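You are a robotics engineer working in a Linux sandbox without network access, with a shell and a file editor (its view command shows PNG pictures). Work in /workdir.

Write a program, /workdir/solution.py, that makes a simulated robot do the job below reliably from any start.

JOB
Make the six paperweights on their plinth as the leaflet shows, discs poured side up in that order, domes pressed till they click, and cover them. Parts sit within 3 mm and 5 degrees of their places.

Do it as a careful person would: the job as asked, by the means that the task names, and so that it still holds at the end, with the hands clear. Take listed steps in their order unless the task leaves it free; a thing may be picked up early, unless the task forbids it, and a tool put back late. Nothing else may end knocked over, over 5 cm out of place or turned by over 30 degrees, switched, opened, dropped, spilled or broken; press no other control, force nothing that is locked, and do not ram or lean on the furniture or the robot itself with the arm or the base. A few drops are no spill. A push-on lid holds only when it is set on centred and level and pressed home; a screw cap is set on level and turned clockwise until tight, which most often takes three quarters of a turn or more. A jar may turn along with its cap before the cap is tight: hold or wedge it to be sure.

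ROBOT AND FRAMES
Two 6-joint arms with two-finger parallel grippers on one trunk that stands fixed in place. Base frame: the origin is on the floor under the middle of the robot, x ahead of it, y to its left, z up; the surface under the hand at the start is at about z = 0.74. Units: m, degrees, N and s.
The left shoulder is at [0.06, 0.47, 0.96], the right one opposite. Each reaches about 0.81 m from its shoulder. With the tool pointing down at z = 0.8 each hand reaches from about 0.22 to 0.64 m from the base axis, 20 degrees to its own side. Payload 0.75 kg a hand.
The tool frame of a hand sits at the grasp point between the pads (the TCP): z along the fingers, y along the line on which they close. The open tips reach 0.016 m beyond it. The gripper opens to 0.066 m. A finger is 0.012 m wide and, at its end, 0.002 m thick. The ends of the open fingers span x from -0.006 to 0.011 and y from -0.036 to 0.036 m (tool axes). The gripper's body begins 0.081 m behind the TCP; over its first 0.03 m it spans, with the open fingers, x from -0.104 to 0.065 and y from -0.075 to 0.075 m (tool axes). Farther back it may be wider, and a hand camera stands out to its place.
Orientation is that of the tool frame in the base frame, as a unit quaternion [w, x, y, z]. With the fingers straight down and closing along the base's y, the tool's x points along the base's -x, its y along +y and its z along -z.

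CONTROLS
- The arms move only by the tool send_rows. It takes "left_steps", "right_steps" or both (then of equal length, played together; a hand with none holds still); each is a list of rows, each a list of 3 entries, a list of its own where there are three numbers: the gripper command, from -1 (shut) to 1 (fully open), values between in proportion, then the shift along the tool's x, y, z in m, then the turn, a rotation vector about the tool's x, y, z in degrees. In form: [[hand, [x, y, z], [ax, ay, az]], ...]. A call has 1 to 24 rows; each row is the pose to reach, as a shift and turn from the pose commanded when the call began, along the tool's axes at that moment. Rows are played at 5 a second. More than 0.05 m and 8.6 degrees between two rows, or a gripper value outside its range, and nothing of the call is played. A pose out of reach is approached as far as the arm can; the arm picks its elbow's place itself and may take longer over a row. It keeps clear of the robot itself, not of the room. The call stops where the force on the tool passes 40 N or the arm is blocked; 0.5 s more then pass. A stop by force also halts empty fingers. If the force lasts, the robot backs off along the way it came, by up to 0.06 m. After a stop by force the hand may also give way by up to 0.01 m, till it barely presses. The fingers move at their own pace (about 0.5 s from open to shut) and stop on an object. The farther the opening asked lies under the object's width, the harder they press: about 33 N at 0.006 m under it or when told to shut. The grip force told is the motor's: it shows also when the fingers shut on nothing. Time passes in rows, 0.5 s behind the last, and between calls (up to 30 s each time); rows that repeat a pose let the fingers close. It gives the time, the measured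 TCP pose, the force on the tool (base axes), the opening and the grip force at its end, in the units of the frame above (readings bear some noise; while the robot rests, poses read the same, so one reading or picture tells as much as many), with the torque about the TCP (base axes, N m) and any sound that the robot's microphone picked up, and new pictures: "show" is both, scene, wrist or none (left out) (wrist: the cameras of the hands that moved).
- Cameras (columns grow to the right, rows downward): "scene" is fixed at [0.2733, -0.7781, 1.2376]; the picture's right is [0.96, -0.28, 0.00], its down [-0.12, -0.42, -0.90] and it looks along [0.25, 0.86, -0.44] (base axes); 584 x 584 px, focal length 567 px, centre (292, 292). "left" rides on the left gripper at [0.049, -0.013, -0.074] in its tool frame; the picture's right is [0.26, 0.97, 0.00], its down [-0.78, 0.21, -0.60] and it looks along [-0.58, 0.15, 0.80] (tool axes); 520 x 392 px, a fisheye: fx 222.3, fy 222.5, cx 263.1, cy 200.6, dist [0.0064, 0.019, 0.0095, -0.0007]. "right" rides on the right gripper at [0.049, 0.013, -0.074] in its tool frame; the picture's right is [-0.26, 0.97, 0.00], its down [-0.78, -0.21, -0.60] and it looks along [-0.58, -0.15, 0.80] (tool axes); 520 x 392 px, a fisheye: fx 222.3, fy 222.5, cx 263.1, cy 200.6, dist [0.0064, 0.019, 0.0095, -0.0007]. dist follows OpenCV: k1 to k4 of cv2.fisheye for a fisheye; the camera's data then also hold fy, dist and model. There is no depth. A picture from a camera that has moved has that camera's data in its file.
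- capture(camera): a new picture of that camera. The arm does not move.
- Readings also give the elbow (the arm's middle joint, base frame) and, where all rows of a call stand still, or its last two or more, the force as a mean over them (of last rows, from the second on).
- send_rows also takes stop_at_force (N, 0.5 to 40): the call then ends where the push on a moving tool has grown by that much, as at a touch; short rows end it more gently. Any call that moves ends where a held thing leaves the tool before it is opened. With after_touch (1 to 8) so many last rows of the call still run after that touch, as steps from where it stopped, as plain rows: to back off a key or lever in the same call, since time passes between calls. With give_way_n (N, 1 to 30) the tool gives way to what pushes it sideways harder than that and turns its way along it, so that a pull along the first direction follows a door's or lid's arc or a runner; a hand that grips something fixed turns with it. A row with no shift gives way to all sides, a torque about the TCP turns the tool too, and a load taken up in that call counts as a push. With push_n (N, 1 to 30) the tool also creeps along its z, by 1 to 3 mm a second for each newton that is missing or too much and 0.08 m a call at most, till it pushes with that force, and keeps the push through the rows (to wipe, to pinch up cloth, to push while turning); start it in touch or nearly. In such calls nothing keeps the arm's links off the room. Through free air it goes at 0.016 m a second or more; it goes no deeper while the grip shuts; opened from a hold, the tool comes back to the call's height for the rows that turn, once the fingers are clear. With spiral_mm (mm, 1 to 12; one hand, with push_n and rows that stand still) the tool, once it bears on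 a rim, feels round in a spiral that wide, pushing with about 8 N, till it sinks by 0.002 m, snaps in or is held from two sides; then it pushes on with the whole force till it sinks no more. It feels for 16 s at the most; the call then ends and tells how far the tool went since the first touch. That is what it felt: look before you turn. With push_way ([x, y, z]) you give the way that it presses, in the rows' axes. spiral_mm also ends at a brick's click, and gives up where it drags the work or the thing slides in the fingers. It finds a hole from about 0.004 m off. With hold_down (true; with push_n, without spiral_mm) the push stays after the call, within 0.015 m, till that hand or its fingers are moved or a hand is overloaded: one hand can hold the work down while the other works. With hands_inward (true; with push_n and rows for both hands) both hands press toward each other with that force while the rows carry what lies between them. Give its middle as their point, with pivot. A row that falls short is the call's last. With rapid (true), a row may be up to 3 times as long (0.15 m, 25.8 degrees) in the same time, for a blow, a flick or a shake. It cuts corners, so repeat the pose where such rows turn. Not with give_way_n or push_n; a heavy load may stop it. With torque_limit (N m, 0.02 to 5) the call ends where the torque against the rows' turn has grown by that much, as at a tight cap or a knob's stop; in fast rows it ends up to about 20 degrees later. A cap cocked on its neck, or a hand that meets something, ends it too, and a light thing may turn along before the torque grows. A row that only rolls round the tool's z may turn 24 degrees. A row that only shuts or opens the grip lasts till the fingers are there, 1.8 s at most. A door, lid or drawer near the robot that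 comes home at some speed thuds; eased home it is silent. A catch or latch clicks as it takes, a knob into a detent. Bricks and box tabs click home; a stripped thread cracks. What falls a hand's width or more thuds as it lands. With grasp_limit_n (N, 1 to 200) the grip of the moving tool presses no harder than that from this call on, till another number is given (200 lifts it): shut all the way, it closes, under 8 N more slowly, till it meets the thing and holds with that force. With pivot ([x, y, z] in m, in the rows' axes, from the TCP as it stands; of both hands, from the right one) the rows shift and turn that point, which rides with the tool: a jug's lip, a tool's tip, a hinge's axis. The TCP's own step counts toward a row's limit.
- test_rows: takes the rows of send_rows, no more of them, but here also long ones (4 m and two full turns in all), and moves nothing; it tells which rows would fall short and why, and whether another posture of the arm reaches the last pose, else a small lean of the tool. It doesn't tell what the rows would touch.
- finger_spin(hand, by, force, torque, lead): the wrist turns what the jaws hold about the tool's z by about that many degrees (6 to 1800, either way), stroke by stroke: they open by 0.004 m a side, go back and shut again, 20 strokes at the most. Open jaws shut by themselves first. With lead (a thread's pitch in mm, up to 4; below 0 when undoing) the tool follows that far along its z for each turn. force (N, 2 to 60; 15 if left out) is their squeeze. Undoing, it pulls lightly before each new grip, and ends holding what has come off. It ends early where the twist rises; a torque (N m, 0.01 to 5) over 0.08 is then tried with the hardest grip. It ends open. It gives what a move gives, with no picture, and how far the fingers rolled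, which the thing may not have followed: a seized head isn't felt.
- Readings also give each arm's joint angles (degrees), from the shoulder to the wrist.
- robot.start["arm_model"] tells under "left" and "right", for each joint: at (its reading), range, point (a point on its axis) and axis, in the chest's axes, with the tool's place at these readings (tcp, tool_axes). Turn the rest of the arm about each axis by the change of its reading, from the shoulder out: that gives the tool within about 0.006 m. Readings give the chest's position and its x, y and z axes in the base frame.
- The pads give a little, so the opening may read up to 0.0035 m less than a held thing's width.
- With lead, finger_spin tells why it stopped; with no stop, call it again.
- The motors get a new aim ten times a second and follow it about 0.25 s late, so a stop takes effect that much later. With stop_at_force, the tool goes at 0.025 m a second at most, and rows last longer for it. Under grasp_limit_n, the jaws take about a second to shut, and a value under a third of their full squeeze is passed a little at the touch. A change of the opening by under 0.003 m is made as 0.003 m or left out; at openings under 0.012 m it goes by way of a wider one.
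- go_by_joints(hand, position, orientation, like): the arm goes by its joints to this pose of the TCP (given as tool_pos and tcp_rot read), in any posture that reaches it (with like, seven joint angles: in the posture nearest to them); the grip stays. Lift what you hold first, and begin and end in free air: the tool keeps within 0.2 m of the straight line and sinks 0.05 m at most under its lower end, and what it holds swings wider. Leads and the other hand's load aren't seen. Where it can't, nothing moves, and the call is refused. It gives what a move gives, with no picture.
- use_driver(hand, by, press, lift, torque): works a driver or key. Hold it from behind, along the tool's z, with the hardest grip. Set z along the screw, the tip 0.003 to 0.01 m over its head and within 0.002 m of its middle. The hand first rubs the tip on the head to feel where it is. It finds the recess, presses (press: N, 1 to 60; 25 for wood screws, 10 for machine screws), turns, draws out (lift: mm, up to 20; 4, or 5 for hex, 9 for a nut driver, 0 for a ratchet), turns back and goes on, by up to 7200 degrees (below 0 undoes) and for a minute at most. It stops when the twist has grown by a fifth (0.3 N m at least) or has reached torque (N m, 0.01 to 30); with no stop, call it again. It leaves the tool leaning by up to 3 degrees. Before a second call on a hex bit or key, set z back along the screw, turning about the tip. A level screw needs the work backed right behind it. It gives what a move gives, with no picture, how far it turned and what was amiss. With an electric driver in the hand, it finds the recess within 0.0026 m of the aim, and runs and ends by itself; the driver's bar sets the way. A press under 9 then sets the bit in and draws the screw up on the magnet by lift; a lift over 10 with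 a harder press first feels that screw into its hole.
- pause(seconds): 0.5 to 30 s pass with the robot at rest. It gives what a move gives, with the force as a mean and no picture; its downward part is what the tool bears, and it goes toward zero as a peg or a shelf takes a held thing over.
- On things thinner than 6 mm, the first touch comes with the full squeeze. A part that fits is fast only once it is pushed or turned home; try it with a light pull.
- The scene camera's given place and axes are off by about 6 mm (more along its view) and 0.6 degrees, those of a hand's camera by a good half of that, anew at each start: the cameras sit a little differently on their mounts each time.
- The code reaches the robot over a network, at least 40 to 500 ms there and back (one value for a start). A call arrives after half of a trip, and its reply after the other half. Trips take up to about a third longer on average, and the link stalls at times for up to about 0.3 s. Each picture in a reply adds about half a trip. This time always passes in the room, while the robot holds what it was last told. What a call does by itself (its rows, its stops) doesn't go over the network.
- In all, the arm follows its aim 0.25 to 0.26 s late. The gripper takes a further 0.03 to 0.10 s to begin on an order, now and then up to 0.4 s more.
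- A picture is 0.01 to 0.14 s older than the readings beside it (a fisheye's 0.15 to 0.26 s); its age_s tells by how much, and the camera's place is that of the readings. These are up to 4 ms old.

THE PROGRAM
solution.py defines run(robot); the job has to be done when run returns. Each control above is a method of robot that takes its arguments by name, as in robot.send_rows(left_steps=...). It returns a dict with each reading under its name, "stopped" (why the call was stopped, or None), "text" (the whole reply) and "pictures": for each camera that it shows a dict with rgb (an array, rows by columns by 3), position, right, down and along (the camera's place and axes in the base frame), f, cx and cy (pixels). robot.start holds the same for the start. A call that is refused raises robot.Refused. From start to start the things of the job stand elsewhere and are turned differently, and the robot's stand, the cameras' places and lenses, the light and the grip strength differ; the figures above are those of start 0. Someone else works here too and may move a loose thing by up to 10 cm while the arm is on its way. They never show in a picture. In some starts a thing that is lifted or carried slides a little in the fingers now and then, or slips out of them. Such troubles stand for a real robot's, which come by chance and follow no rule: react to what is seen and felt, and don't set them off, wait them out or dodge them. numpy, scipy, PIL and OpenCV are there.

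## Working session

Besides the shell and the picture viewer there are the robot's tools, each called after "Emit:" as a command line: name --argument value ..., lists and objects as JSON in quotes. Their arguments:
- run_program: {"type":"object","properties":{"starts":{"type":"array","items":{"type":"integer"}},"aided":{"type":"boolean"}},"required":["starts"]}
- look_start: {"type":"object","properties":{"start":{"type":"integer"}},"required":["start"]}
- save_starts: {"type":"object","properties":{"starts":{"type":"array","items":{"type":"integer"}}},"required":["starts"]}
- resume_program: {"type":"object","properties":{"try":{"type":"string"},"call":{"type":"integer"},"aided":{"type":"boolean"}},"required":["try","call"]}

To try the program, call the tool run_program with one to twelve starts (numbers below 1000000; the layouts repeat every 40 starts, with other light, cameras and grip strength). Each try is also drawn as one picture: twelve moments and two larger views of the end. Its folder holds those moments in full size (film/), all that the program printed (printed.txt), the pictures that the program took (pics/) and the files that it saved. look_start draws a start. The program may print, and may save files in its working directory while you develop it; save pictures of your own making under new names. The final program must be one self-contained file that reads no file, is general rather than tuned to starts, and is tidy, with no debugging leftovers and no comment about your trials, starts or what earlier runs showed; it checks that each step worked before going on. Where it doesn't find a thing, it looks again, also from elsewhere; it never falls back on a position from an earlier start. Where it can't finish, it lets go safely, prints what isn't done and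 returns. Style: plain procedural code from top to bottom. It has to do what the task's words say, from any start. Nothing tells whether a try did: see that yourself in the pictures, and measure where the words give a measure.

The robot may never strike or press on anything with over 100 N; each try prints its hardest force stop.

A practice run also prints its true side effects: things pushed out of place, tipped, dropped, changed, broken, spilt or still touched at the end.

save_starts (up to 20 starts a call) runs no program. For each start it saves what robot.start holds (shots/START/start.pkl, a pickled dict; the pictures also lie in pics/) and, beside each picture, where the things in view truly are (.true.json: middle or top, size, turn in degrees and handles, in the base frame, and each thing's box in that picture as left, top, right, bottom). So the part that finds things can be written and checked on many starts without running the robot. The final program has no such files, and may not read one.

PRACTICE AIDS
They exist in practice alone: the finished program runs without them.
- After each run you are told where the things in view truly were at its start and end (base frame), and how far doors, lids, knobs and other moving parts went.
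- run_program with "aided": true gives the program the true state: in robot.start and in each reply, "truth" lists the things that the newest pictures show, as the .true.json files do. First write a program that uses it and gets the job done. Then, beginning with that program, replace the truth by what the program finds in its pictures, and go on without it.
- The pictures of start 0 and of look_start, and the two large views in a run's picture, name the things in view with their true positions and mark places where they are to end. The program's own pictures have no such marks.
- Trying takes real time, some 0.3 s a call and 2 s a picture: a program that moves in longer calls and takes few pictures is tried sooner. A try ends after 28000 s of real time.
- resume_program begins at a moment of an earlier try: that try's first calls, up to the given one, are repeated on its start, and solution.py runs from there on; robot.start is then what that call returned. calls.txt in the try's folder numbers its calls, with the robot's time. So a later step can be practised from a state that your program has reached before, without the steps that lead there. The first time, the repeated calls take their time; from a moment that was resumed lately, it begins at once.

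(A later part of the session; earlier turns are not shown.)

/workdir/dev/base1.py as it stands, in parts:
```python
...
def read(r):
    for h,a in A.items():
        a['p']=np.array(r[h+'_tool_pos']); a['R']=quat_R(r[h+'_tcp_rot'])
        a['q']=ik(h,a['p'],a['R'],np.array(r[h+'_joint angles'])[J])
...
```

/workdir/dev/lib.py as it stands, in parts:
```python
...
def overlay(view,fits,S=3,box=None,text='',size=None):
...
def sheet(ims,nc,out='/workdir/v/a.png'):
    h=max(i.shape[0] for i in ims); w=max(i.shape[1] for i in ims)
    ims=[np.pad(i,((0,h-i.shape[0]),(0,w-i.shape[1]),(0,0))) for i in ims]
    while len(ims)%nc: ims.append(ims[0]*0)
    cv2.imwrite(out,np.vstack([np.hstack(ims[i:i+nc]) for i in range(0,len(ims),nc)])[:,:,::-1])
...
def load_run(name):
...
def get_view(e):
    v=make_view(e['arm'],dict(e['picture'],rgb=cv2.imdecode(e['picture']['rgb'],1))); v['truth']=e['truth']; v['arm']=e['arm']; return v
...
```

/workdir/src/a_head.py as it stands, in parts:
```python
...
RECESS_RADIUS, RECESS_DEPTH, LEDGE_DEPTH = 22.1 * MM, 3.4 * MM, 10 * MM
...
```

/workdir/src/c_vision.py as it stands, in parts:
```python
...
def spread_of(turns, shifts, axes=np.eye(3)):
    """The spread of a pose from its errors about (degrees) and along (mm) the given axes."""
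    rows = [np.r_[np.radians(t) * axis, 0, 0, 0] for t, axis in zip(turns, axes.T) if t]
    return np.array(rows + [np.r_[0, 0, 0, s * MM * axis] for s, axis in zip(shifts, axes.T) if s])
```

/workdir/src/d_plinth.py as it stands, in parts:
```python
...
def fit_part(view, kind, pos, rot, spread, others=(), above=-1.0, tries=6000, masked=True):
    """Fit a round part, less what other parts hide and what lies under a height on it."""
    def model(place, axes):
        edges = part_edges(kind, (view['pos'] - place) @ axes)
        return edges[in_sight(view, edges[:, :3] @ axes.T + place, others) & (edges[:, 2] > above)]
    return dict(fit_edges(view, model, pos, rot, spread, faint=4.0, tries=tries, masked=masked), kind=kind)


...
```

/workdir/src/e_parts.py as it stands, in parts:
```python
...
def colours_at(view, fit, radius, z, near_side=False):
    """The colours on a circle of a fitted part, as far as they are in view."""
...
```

Emit:
run_program --starts '[2,7]'

```text
start 2: the program ran to its end; ended at 886 s after 378 calls; force stops 0; side effects: none; picture: runs/020_start2/film.png
truly, at the start (base frame, m): slate plinth middle [0.533, 0.018, 0.752], turned -162.0 degrees; metal setting middle [0.553, 0.274, 0.758], turned -90.0 degrees; teal poured disc middle [0.54, -0.307, 0.759], turned -90.0 degrees; metal setting middle [0.553, 0.202, 0.758], turned -90.0 degrees; orange poured disc middle [0.598, -0.307, 0.759], turned -90.0 degrees; metal setting middle [0.625, 0.274, 0.758], turned -90.0 degrees; purple poured disc middle [0.54, -0.183, 0.759], turned -90.0 degrees; metal setting middle [0.634, 0.192, 0.758], turned 149.0 degrees; yellow poured disc middle [0.598, -0.245, 0.759], turned -90.0 degrees; metal setting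 middle [0.697, 0.274, 0.758], turned -90.0 degrees; blue poured disc middle [0.598, -0.183, 0.759], turned -90.0 degrees; metal setting middle [0.725, 0.194, 0.758], turned 44.0 degrees; pink poured disc middle [0.54, -0.245, 0.759], turned -90.0 degrees; clear cover middle [0.723, -0.245, 0.784], turned -90.0 degrees; glass dome middle [0.521, 0.418, 0.76], turned -135.0 degrees; glass dome middle [0.508, 0.343, 0.758], turned 126.0 degrees
truly, at the end (base frame, m): slate plinth middle [0.308, -0.006, 0.752], turned -155.0 degrees; metal setting middle [0.236, -0.004, 0.77], turned -141.0 degrees; teal poured disc middle [0.382, -0.008, 0.775], turned -62.0 degrees; metal setting middle [0.296, 0.023, 0.77], turned -122.0 degrees; orange poured disc middle [0.324, -0.036, 0.775], turned -39.0 degrees; metal setting middle [0.354, 0.05, 0.77], turned -125.0 degrees; purple poured disc middle [0.261, -0.065, 0.775], turned -1.0 degrees; metal setting middle [0.262, -0.065, 0.77], turned 109.0 degrees; yellow poured disc middle [0.353, 0.05, 0.775], turned -51.0 degrees; metal setting middle [0.324, -0.037, 0.77], turned -139.0 degrees; blue poured disc middle [0.297, 0.023, 0.775], turned -16.0 degrees; metal setting middle [0.381, -0.009, 0.77], turned 8.0 degrees; pink poured disc middle [0.237, -0.005, 0.775], turned 3.0 degrees; clear cover middle [0.723, -0.245, 0.784], turned -90.0 degrees; glass dome middle [0.236, -0.004, 0.784], turned 160.0 degrees; glass dome middle [0.296, 0.023, 0.784], turned 81.0 degrees
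Stopped: no loose dome was found. Not done: teal dome, cover.

start 7: the program ran to its end; ended at 845 s after 400 calls; force stops 0; side effects: none; picture: runs/020_start7/film.png
truly, at the start (base frame, m): slate plinth middle [0.526, 0.005, 0.752], turned 10.0 degrees; metal setting middle [0.432, 0.278, 0.758], turned 128.0 degrees; teal poured disc middle [0.434, -0.318, 0.759], turned -93.0 degrees; metal setting middle [0.429, 0.192, 0.758], turned 74.0 degrees; orange poured disc middle [0.492, -0.32, 0.759], turned -93.0 degrees; metal setting middle [0.525, 0.274, 0.758], turned -90.0 degrees; purple poured disc middle [0.44, -0.194, 0.759], turned -93.0 degrees; metal setting middle [0.549, 0.195, 0.758], turned 122.0 degrees; yellow poured disc middle [0.495, -0.259, 0.759], turned -93.0 degrees; metal setting middle [0.597, 0.274, 0.758], turned -90.0 degrees; blue poured disc middle [0.498, -0.197, 0.759], turned -93.0 degrees; metal setting middle [0.642, 0.211, 0.756], turned -32.0 degrees; pink poured disc middle [0.437, -0.256, 0.759], turned -93.0 degrees; clear cover middle [0.62, -0.264, 0.784], turned -93.0 degrees; glass dome middle [0.434, 0.41, 0.76], turned 81.0 degrees; glass dome middle [0.453, 0.346, 0.76], turned -90.0 degrees
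truly, at the end (base frame, m): slate plinth middle [0.325, 0.005, 0.752], turned 12.0 degrees; metal setting middle [0.252, 0.024, 0.77], turned 87.0 degrees; teal poured disc middle [0.396, -0.015, 0.775], turned -64.0 degrees; metal setting middle [0.318, 0.036, 0.77], turned 49.0 degrees; orange poured disc middle [0.331, -0.028, 0.775], turned -54.0 degrees; metal setting middle [0.383, 0.05, 0.77], turned -122.0 degrees; purple poured disc middle [0.266, -0.041, 0.775], turned -123.0 degrees; metal setting middle [0.266, -0.041, 0.77], turned 88.0 degrees; yellow poured disc middle [0.383, 0.05, 0.775], turned -61.0 degrees; metal setting middle [0.332, -0.028, 0.77], turned -132.0 degrees; blue poured disc middle [0.318, 0.037, 0.775], turned -64.0 degrees; metal setting middle [0.396, -0.015, 0.77], turned -71.0 degrees; pink poured disc middle [0.252, 0.023, 0.775], turned -54.0 degrees; clear cover middle [0.326, 0.007, 0.791], turned 12.0 degrees; glass dome middle [0.252, 0.024, 0.784], turned 22.0 degrees; glass dome middle [0.318, 0.036, 0.784], turned -135.0 degrees
```

View /workdir/runs/020_start7/film.png

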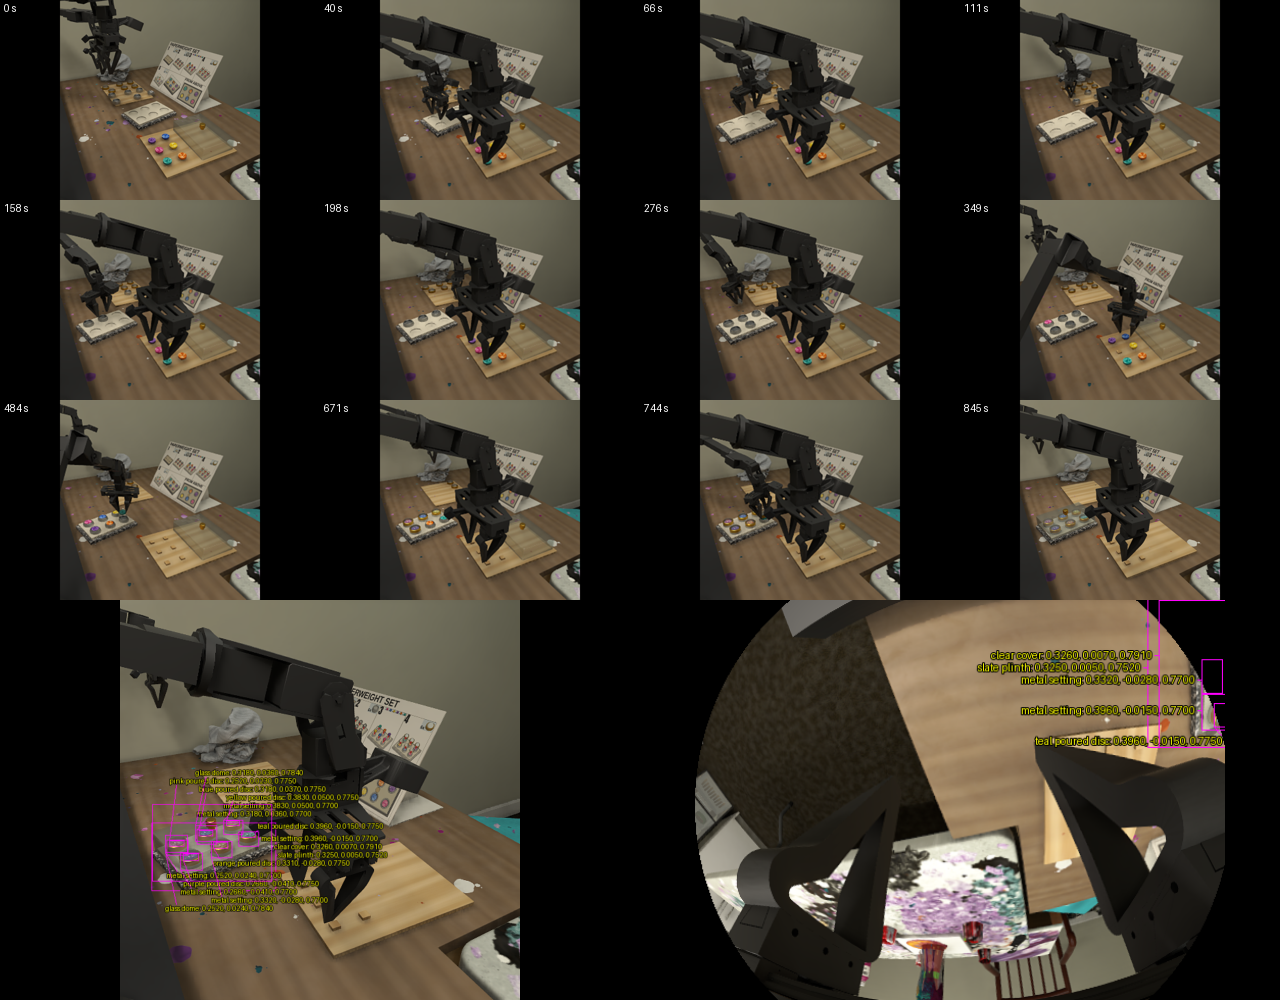

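```bash
cd /workdir; cp solution.py /tmp/sol020.py; cat > dev/sum.sh <<'E'
#!/bin/bash
# sum.sh run : setbacks and oddities
for d in /workdir/runs/$1*; do echo "== $d"; grep "SETBACK\|SLIP\|placed False\|closer\|REPLY [^N]\|misfit\|search" $d/log.txt | sed 's/(the readings are.*pose//; s/-\?[0-9.]*e-[01][0-9]/0/g' | cut -c1-${W:-170}; done
E
chmod +x dev/sum.sh; dev/sum.sh 020
```

```text
== /workdir/runs/020_start2
c2 v0 search ((0.644 161 10.4) (0.524 155 2.1) (0.359 230 2.1) (0.798 85 2.6))
c16 v4 search ((0.597 174 14.4) (0.578 183 2.4) (0.486 158 1.9) (0.314 228 3.8))
c28 v6 search ((0.586 191 10.0) (0.395 133 2.8) (0.564 192 11.5) (0.569 268 2.0))
c34 v10 search ((0.549 355 18.7) (0.544 355 18.5) (0.546 355 18.5) (0.117 341 2.1))
c52 v19 placed False setting pink setting (0.61 136 [-0.91 -1.04 0.65] 0) (0.669 128 [-0.81 -2.09 1.80] 3.3)
c55 v22 closer setting [371.7 114.0 734.9] 0.316 0.392
c69 v28 closer setting [369.8 114.3 740.0] 0.321 0.713
c70 v29 closer setting [629.1 288.6 726.8] 0.442 0.314
c85 v37 closer setting [369.7 112.4 736.2] 0.313 0.545
c101 v44 closer setting [370.0 112.3 737.4] 0.336 9.4
c115 v51 closer setting [370.1 111.9 737.6] 0.31 0.112
c116 v52 closer setting [522.3 206.3 752.4] 0.281 0.408
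c121 v54 SETBACK the setting needs another grip
c256 v99 closer dome [503.1 357.9 743.7] 0.632 7.3
c364 v129 placed False dome teal setting (0.67 111 [0.04 -0.76 1.31] 0) (0.662 111 [0.15 -0.89 1.58] 0.467)
c365 v130 placed False dome teal setting (0.701 111 [0.04 -0.65 1.30] 0) (0.687 111 [0.18 -0.86 1.66] 0.36)
== /workdir/runs/020_start7
c2 v0 search ((0.705 404 14.1) (0.706 404 14.1) (0.701 404 13.4) (0.423 391 2.8))
c16 v4 search ((0.714 394 14.8) (0.699 394 15.1) (0.708 393 15.7) (0.5 324 5.8))
c28 v6 search ((0.724 400 15.1) (0.712 399 15.8) (0.174 377 3.6) (0.18 303 2.6))
c34 v10 search ((0.695 371 19.8) (0.679 371 19.1) (0.678 370 18.8) (0.449 313 2.7))
c113 v40 closer setting [405.4 90.4 742.3] 0.255 0.321
c119 v42 SETBACK the setting needs another grip
c346 v111 REPLY stopped in row 5 (left hand): the held thing left the tool; the commanded pose is now the measured one (stopped in row 5 (left hand): the held thing left 
c346 v111 SLIP [592.1 352.1 830.6]
c383 v123    misfit [-1.82 -1.26 9.36] [0.03 -0.11 0.21] 0.446 [9.14 9.20 9.52 9.58]
c384 v124 SETBACK the plinth is not where it was seen
c385 v125 search ((0.284 245 1.4) (0.317 225 8.5) (0.173 280 2.4) (0.172 287 3.0))
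c386 v126 search ((0.174 197 1.9) (0.191 193 1.6) (0.179 261 1.8) (0.423 18 0))
c387 v127 search ((0.574 190 13.3) (0.691 19 0) (0.147 212 2.7) (0.279 143 7.8))
c393 v130    misfit [-0.55 -0.60 4.72] [0.21 -0.45 -0.24] -0.68 [3.70 4.19 5.27 5.75]
c397 v131    misfit [-1.32 -1.20 -0.53] [-0.23 -0.44 0.40] 0.636 [-1.02 -1.57 0.51 -0.04]
```

```bash
cd /workdir; python3 - <<'E'
import cv2,numpy as np,json,glob
ims=[]
for s in range(20):
    im=cv2.imread(glob.glob(f'shots/{s}/pics/*scene.png')[0])
    c=im[90:330,260:520]; c=cv2.resize(c,None,fx=1.5,fy=1.5,interpolation=cv2.INTER_CUBIC); cv2.putText(c,str(s),(3,18),0,.6,(0,255,255),2); ims.append(c)
cv2.imwrite('v/a.png',np.vstack([np.hstack(ims[i:i+5]) for i in range(0,20,5)]))
E
```

```text
(no output)
```

View /workdir/v/a.png

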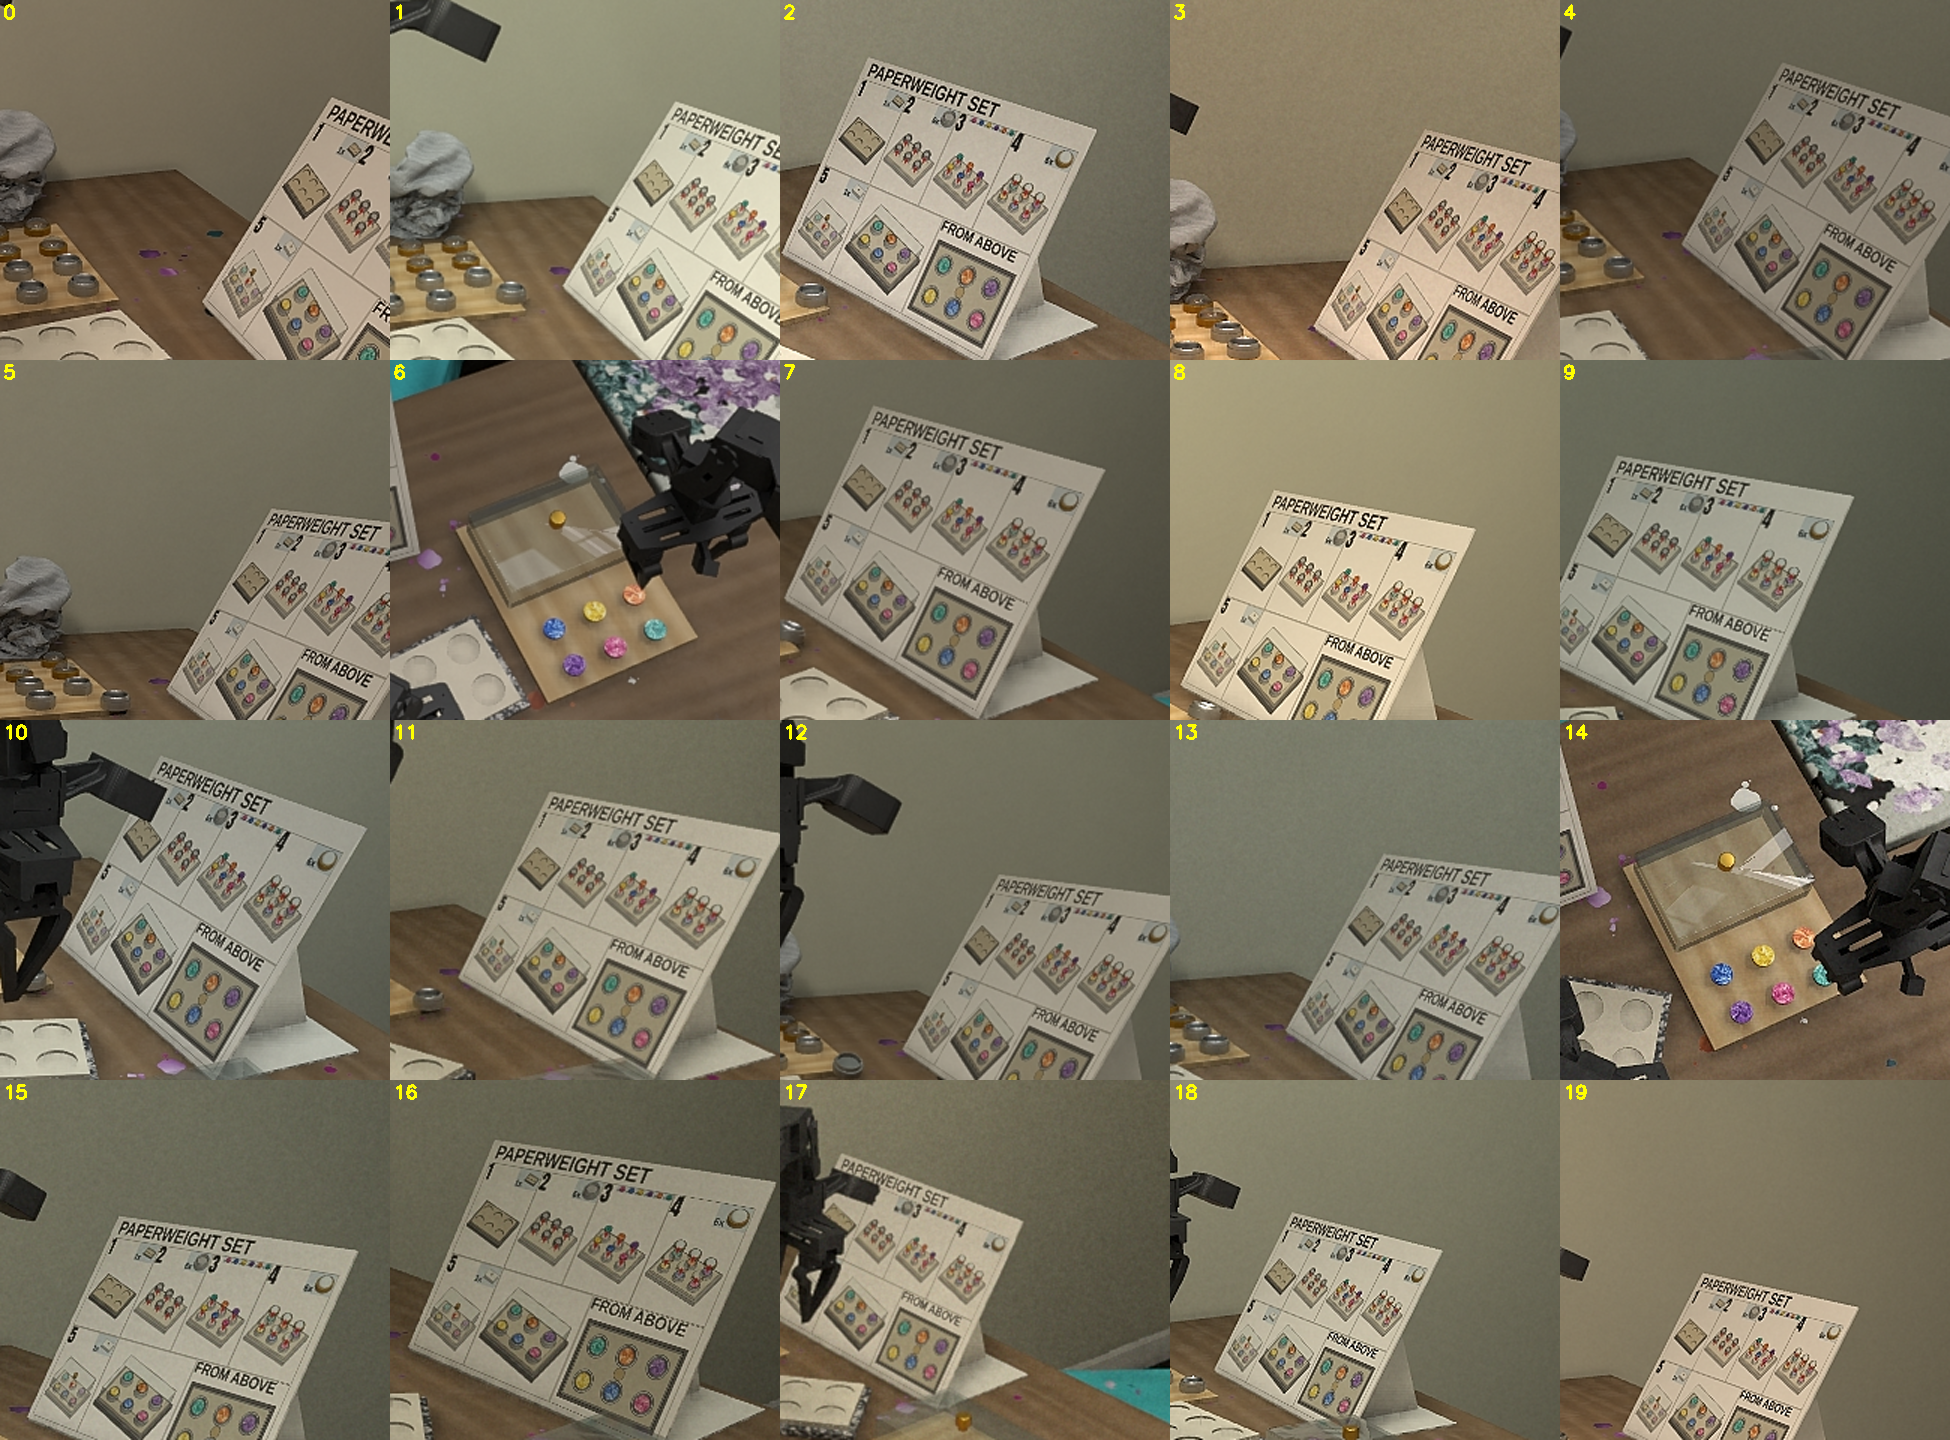

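View /workdir/start0/pics/000_scene.png

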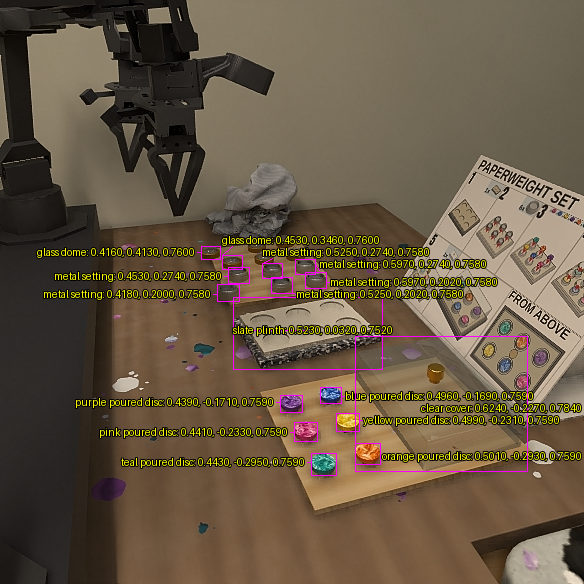

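```bash
cd /workdir; grep -A40 "===== cover" runs/020_start7/log.txt | grep -v miss | cut -c1-170 | tail -32;  cat > /tmp/t.py <<'E'
exec(open('/workdir/dev/lib.py').read())
ims=[]
for run,ns in (('020_start2',(129,128)),('020_start7',(123,124,125,131))):
    V,K=load_run(run)
    for n in ns:
        fits=[f for k in K if k['n']==n and k['tag'] in('gap','placed','fit') for f in k['fits']]
        ims.append(overlay(get_view(V[n]),fits[-3:],S=2,box=(60,0,460,250),text=n))
sheet(ims,2)
E
python3 /tmp/t.py
```

```text
c372 v118 cover knob 0.699 [624.7 -267.5 806.5] [1.05 1.14] 88.0 0.176 203 (0.288 0.183 0.176 0.199 0.208 0.225 0.217 0.632 0.63 0.631 0.636 0.215 0.205 0.216 0.2 0.22 0.
c373 v119 hover knob 0.722 70 [0.20 0.21 -0.12] [625.0 -267.2 805.9] tilt 0.3 (-1.49e-15 8.0)
c377 v119 shut [-0.43 1.12 0.33] 21.0 plan [3.77 -1.17 15.2]
c377 v120    hangs 0.485 0.591 108 [3.35 -0.20 14.7] [-0.06 -0.25 0.08]
c380 v121    hangs 0.506 0.631 107 [3.57 -0.18 14.3] [0.02 -0.09 -0.32]
c380 v121    plinth 0.589 224 [-0.48 1.28 -0.22] tilt 0.1
c381 v122    hangs 0.498 0.606 107 [3.54 -0.17 14.3] [0.11 -0.01 0.08]
c381 v122    plinth 0.553 181 [0.12 -0.10 -0.27] tilt 0.176
c381 v122 twist [0.26 0.56 0.13] [2.23 -1.34 17.1]
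c383 v123    hangs 0.501 0.573 107 [3.52 -0.27 14.3] [-0.20 -0.61 -0.09]
c383 v123    plinth 0.456 169 [-0.02 0.25 0.01] tilt 0.0944
c383 v123    misfit [-1.82 -1.26 9.36] [0.03 -0.11 0.21] 0.446 [9.14 9.20 9.52 9.58]
c384 v124    hangs 0.485 0.577 106 [3.56 -0.20 14.2] [0.40 -0.04 -0.28]
c384 v124    plinth 0.402 171 [0.04 0.10 0.05] tilt 0.203
c384 v124 SETBACK the plinth is not where it was seen
c384 v124 ===== cover
c385 v125 search ((0.284 245 1.4) (0.317 225 8.5) (0.173 280 2.4) (0.172 287 3.0))
c386 v126 search ((0.174 197 1.9) (0.191 193 1.6) (0.179 261 1.8) (0.423 18 0))
c387 v127 search ((0.574 190 13.3) (0.691 19 0) (0.147 212 2.7) (0.279 143 7.8))
c387 v127 joints right [-0.40 0.43 -0.74 -0.98 1.03] [330.1 1.99 -167.6] rms [0.33 0.21 0.24 0.41 0.48]
c389 v128    hangs 0.492 0.626 107 [3.53 -0.10 14.2] [-0.15 -0.07 0.32]
c389 v128    plinth 0.577 226 [-0.16 1.96 -0.23] tilt 0.394
c390 v129    hangs 0.487 0.614 107 [3.42 -0.17 14.2] [0.17 -0.00 0.09]
c390 v129    plinth 0.511 182 [-0.14 -0.14 -0.09] tilt 0.375
c390 v129 twist [0.12 0.20 0.17] [1.68 -0.83 18.7]
c393 v130    hangs 0.477 0.556 106 [3.45 -0.27 14.3] [-0.13 -0.45 -0.23]
c393 v130    plinth 0.536 163 [0.05 -0.06 0.39] tilt 0.211
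c393 v130    misfit [-0.55 -0.60 4.72] [0.21 -0.45 -0.24] -0.68 [3.70 4.19 5.27 5.75]
c394 v130 down [1.13 1.12 0.35]
c397 v131 cover knob 0.66 [331.5 4.79 812.4] [0.69 1.17] -167.2 0.528 214 (0.643)
c397 v131    plinth 0.666 219 [0.87 -0.13 -0.50] tilt 0.154
c397 v131    misfit [-1.32 -1.20 -0.53] [-0.23 -0.44 0.40] 0.636 [-1.02 -1.57 0.51 -0.04]
```

View /workdir/v/a.png

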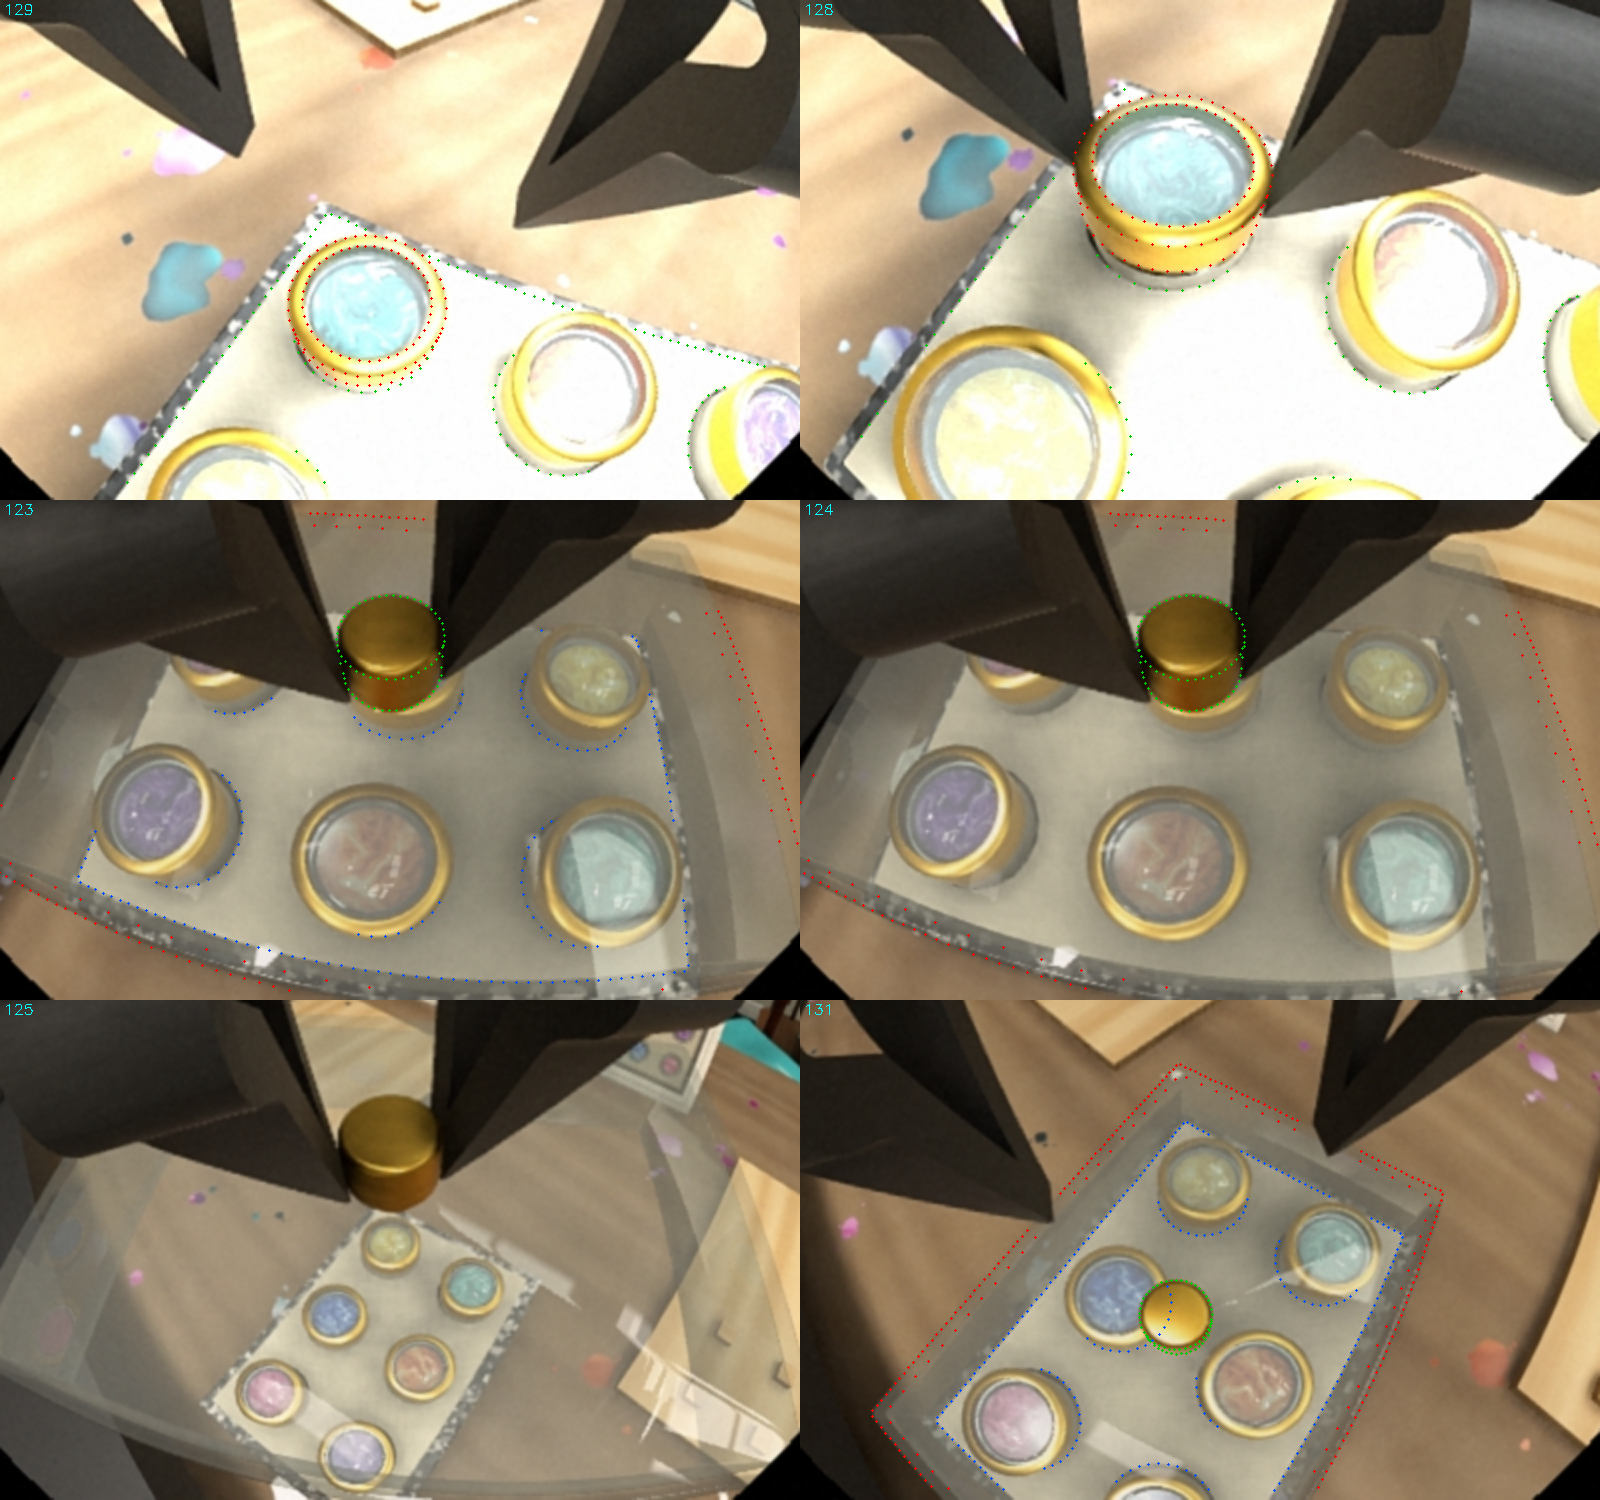

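```bash
cd /workdir; cat > /tmp/t.py <<'E'
exec(open('/workdir/dev/lib.py').read())
for run in ('020_start2','020_start7'):
    V,K=load_run(run)
    for tag in ('hover','placed'):
      for kind in ('setting','dome','disc'):
        out=[]
        for k in K:
            if k['tag']!=tag: continue
            f=k.get('fit') or k['fits'][0]
            if f['kind']!=kind: continue
            v=get_view(V[k['n']])
            if kind=='disc': out.append('%.2f(%.0f %.2f)'%(f['quality'],*f.get('tone',(0,0)))); continue
            ring = np.vstack([colours_at(v, f, 19.5, 11), colours_at(v, f, 21.3, 7, True)])
            sat=(ring[:,1]-ring[:,2])/(ring[:,1]+8)
            out.append('%.2f(%.2f %.2f|%.2f)'%(f['quality'],*f.get('tone',(0,0)),np.percentile(sat,70)))
        print(run,tag,kind,*out)
E
python3 /tmp/t.py; grep -h "placed" runs/020*/log.txt | sed 's/-\?[0-9.]*e-[01][0-9]/0/g' | cut -c1-140
```

```text
020_start2 hover setting 0.55(0.02 -0.00|0.05) 0.55(0.02 -0.00|0.05) 0.43(0.04 -0.05|0.06) 0.52(0.04 -0.00|0.06) 0.54(0.05 -0.01|0.07) 0.55(0.04 -0.00|0.07) 0.53(0.11 -0.02|0.09) 0.45(0.14 0.01|0.11) 0.65(0.07 -0.00|0.06) 0.62(0.01 -0.00|0.03)
020_start2 hover dome 0.66(1.04 0.05|0.57) 0.64(1.18 0.00|0.62) 0.67(1.11 -0.03|0.61) 0.71(1.18 -0.02|0.61) 0.70(1.07 0.05|0.57) 0.66(1.05 0.07|0.58) 0.70(1.04 0.07|0.57) 0.75(1.09 0.05|0.60) 0.68(1.09 0.03|0.60)
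020_start2 hover disc 0.73(340 0.54) 0.79(220 0.54) 0.75(49 0.67) 0.70(281 0.46) 0.70(22 0.73) 0.76(172 0.66)
020_start2 placed setting 0.67(0.01 -0.00|0.04) 0.64(0.02 -0.00|0.04) 0.74(0.02 -0.00|0.06) 0.75(0.02 -0.00|0.05) 0.72(0.01 -0.00|0.05) 0.68(0.01 -0.00|0.04) 0.73(0.01 -0.00|0.04)
020_start2 placed dome 0.71(0.77 0.01|0.45) 0.70(0.73 -0.16|0.41) 0.68(0.75 0.12|0.42) 0.67(0.77 -0.11|0.45) 0.65(0.71 0.16|0.43) 0.67(0.64 -0.14|0.41) 0.70(0.68 -0.18|0.44)
020_start2 placed disc 0.89(336 0.70) 0.73(219 0.73) 0.93(46 0.92) 0.84(281 0.58) 0.90(23 0.89) 0.78(173 0.74)
020_start7 hover setting 0.54(0.07 -0.05|0.09) 0.54(0.08 -0.05|0.11) 0.55(0.13 -0.05|0.09) 0.55(0.07 -0.05|0.10) 0.55(0.07 -0.05|0.09) 0.47(0.25 0.05|0.19) 0.63(-0.00 -0.05|0.08)
020_start7 hover dome 0.60(1.13 0.09|0.60) 0.55(1.11 0.06|0.60) 0.62(1.12 0.07|0.59) 0.62(1.12 0.09|0.60) 0.61(1.12 0.07|0.58) 0.63(1.11 0.09|0.61) 0.61(1.11 0.09|0.60) 0.60(1.13 0.11|0.59)
020_start7 hover disc 0.67(338 0.62) 0.76(220 0.57) 0.77(46 0.77) 0.68(280 0.58) 0.71(25 0.83) 0.77(171 0.74)
020_start7 placed setting 0.60(0.03 -0.03|0.10) 0.59(0.03 -0.03|0.10) 0.59(0.04 -0.04|0.10) 0.62(0.03 -0.03|0.10) 0.54(0.02 -0.03|0.09) 0.57(0.01 -0.04|0.09)
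020_start7 placed dome 0.67(0.90 0.06|0.52) 0.66(0.84 -0.33|0.52) 0.65(0.84 0.28|0.51) 0.65(0.94 -0.16|0.54) 0.61(0.84 0.27|0.54) 0.63(0.89 -0.24|0.52)
020_start7 placed disc 0.88(336 0.71) 0.76(220 0.72) 0.90(47 0.90) 0.78(279 0.57) 0.88(24 0.88) 0.80(169 0.65)
c52 v19 placed False setting pink setting (0.61 136 [-0.91 -1.04 0.65] 0) (0.669 128 [-0.81 -2.09 1.80] 3.3)
c53 v20 placed True setting pink setting (0.643 119 [-0.90 -0.80 0.17] 0) (0.673 120 [-0.78 -1.84 1.24] 2.5)
c67 v26 placed True setting blue setting (0.663 111 [-0.81 -1.19 -0.17] 0) (0.738 108 [-0.74 -2.08 0.81] 2.8)
c83 v35 placed True setting yellow setting (0.681 111 [0.05 -0.91 0.10] 0) (0.746 111 [0.23 -1.76 0.92] 2.4)
c99 v42 placed True setting purple setting (0.72 110 [-0.68 1.07 -0.32] 0) (0.707 109 [-0.62 0.46 0.22] 1.8)
c113 v49 placed True setting orange setting (0.675 119 [-0.67 0.71 -0.01] 0) (0.689 121 [-0.93 0.49 0.14] 1.4)
c139 v60 placed True setting teal setting (0.728 103 [-0.48 -1.40 -0.21] 0) (0.746 105 [-0.57 -1.88 0.23] 1.9)
c159 v65 placed True disc pink pink (0.822 44 [-0.11 1.27 0.26] 0) (0.886 44 [0.65 1.85 2.12] 2.0)
c172 v70 placed True disc blue blue (0.728 44 [0.13 0.13 0.18] 0) (0.685 44 [0.68 1.77 4.76] 6.4)
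c184 v75 placed True disc yellow yellow (0.865 44 [1.08 1.40 -0.02] 0) (0.928 44 [1.62 1.71 1.42] 0.566)
c202 v81 placed True disc purple purple (0.839 44 [1.95 -0.98 -0.11] 0) (0.842 44 [2.37 -0.79 0.69] 1.5)
c218 v87 placed True disc orange orange (0.902 44 [-0.11 0.68 0.24] 0) (0.896 44 [0.06 0.75 0.66] 0.222)
c230 v92 placed True disc teal teal (0.784 44 [0.53 0.96 -0.15] 0) (0.805 44 [0.69 1.31 0.26] 2.7)
c247 v97 placed True dome pink dome (0.713 111 [-0.18 0.81 0.66] 0) (0.715 111 [-0.14 0.87 0.81] 0.835)
c271 v105 placed True dome blue dome (0.704 111 [-0.87 2.37 0.92] 0) (0.693 111 [-0.80 2.35 1.16] 0.249)
c293 v111 placed True dome yellow dome (0.68 111 [-0.05 0.20 1.07] 0) (0.684 111 [0.07 0.05 1.51] 0.61)
c315 v117 placed True dome purple dome (0.674 111 [-0.55 0.28 0.38] 0) (0.687 111 [-0.52 -0.05 1.03] 0.594)
c341 v123 placed True dome orange dome (0.646 111 [0.43 -1.33 0.34] 0) (0.681 111 [0.59 -1.64 1.17] 0.657)
c364 v129 placed False dome teal setting (0.67 111 [0.04 -0.76 1.31] 0) (0.662 111 [0.15 -0.89 1.58] 0.467)
c365 v130 placed False dome teal setting (0.701 111 [0.04 -0.65 1.30] 0) (0.687 111 [0.18 -0.86 1.66] 0.36)
c54 v18 placed True setting pink setting (0.552 175 [0.65 -1.08 0.10] 0) (0.603 172 [0.81 -1.89 0.78] 2.5)
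c68 v23 placed True setting blue setting (0.525 174 [0.42 -0.87 -0.03] 0) (0.585 172 [0.79 -2.17 1.27] 2.9)
c82 v28 placed True setting yellow setting (0.524 174 [0.64 -0.06 0.39] 0) (0.591 172 [1.02 -0.98 1.32] 2.6)
c95 v33 placed True setting purple setting (0.573 174 [0.15 -1.04 0.07] 0) (0.622 172 [0.39 -2.22 1.25] 3.3)
c111 v38 placed True setting orange setting (0.545 174 [0.42 -1.16 0.14] 0) (0.574 172 [0.18 -1.46 0.10] 1.6)
c138 v47 placed True setting teal setting (0.522 175 [1.42 -1.25 0.06] 0) (0.573 174 [1.45 -1.82 0.52] 2.4)
c151 v52 placed True disc pink pink (0.802 44 [0.20 0.66 0.13] 0) (0.881 44 [0.88 1.37 1.99] 1.6)
c166 v57 placed True disc blue blue (0.764 44 [0.01 0.59 0.29] 0) (0.723 44 [0.23 0.54 0.84] 1.2)
c180 v62 placed True disc yellow yellow (0.851 44 [0.38 1.34 -0.03] 0) (0.903 44 [0.78 1.60 1.08] 0.166)
c195 v68 placed True disc purple purple (0.777 44 [0.12 -0.27 -0.28] 0) (0.8 44 [0.33 -0.41 -0.23] 2.2)
c208 v74 placed True disc orange orange (0.878 44 [0.87 0.11 0.06] 0) (0.869 44 [1.03 0.26 0.60] 0.403)
c223 v82 placed True disc teal teal (0.804 44 [-0.87 2.02 -0.24] 0) (0.811 44 [-0.52 2.29 0.45] 1.5)
c239 v87 placed True dome pink dome (0.674 111 [0.02 1.09 1.48] 0) (0.69 111 [0.01 1.04 1.80] 0.676)
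c263 v93 placed True dome blue dome (0.582 111 [-0.78 1.42 0.87] 0) (0.663 111 [-0.40 0.83 2.14] 0.513)
c285 v98 placed True dome yellow dome (0.556 111 [-0.04 -0.83 1.06] 0) (0.647 111 [0.19 -1.24 2.20] 0.239)
c307 v104 placed True dome purple dome (0.6 112 [-0.16 1.89 1.14] 0) (0.651 111 [-0.11 1.43 2.17] 0.282)
c333 v109 placed True dome orange dome (0.561 112 [-1.05 1.01 1.14] 0) (0.609 110 [-0.75 0.76 2.30] 0.534)
c361 v116 placed True dome teal dome (0.518 111 [-0.41 -0.25 1.19] 0) (0.634 111 [-0.27 -0.36 1.94] 1.7)
```

```bash
cd /workdir; cat > /tmp/t.py <<'E'
exec(open('/workdir/dev/lib.py').read())
ims=[]
for run,ns in (('020_start7',(18,23,33)),('020_start2',(19,)),('015',(21,))):
    V,K=load_run(run)
    if run=='015': ns=[[k['n'] for k in K if k['tag']=='placed'][i] for i in (1,3)]
    for n in ns:
        k=[k for k in K if k['n']==n and k['tag']=='placed'][0]; f=k['fits'][0]; P=k['fits'][1]
        V[n]['arm']['held']=None
        v=get_view(V[n])
        z=((f['pos']-P['pos'])@P['rot'])[2]; seat=f['pos']-(z+RECESS_DEPTH)*P['rot'][:,2]
        lv=fit_part(v,'setting',seat,P['rot'],spread_of([0,0,0],[1.5,1.5,.1]),(),RECESS_DEPTH)
        o=overlay(v,[lv],S=5,box=52,text=n); ims.append(o)
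sheet(ims,3)
E
python3 /tmp/t.py
```

```text
(no output)
```

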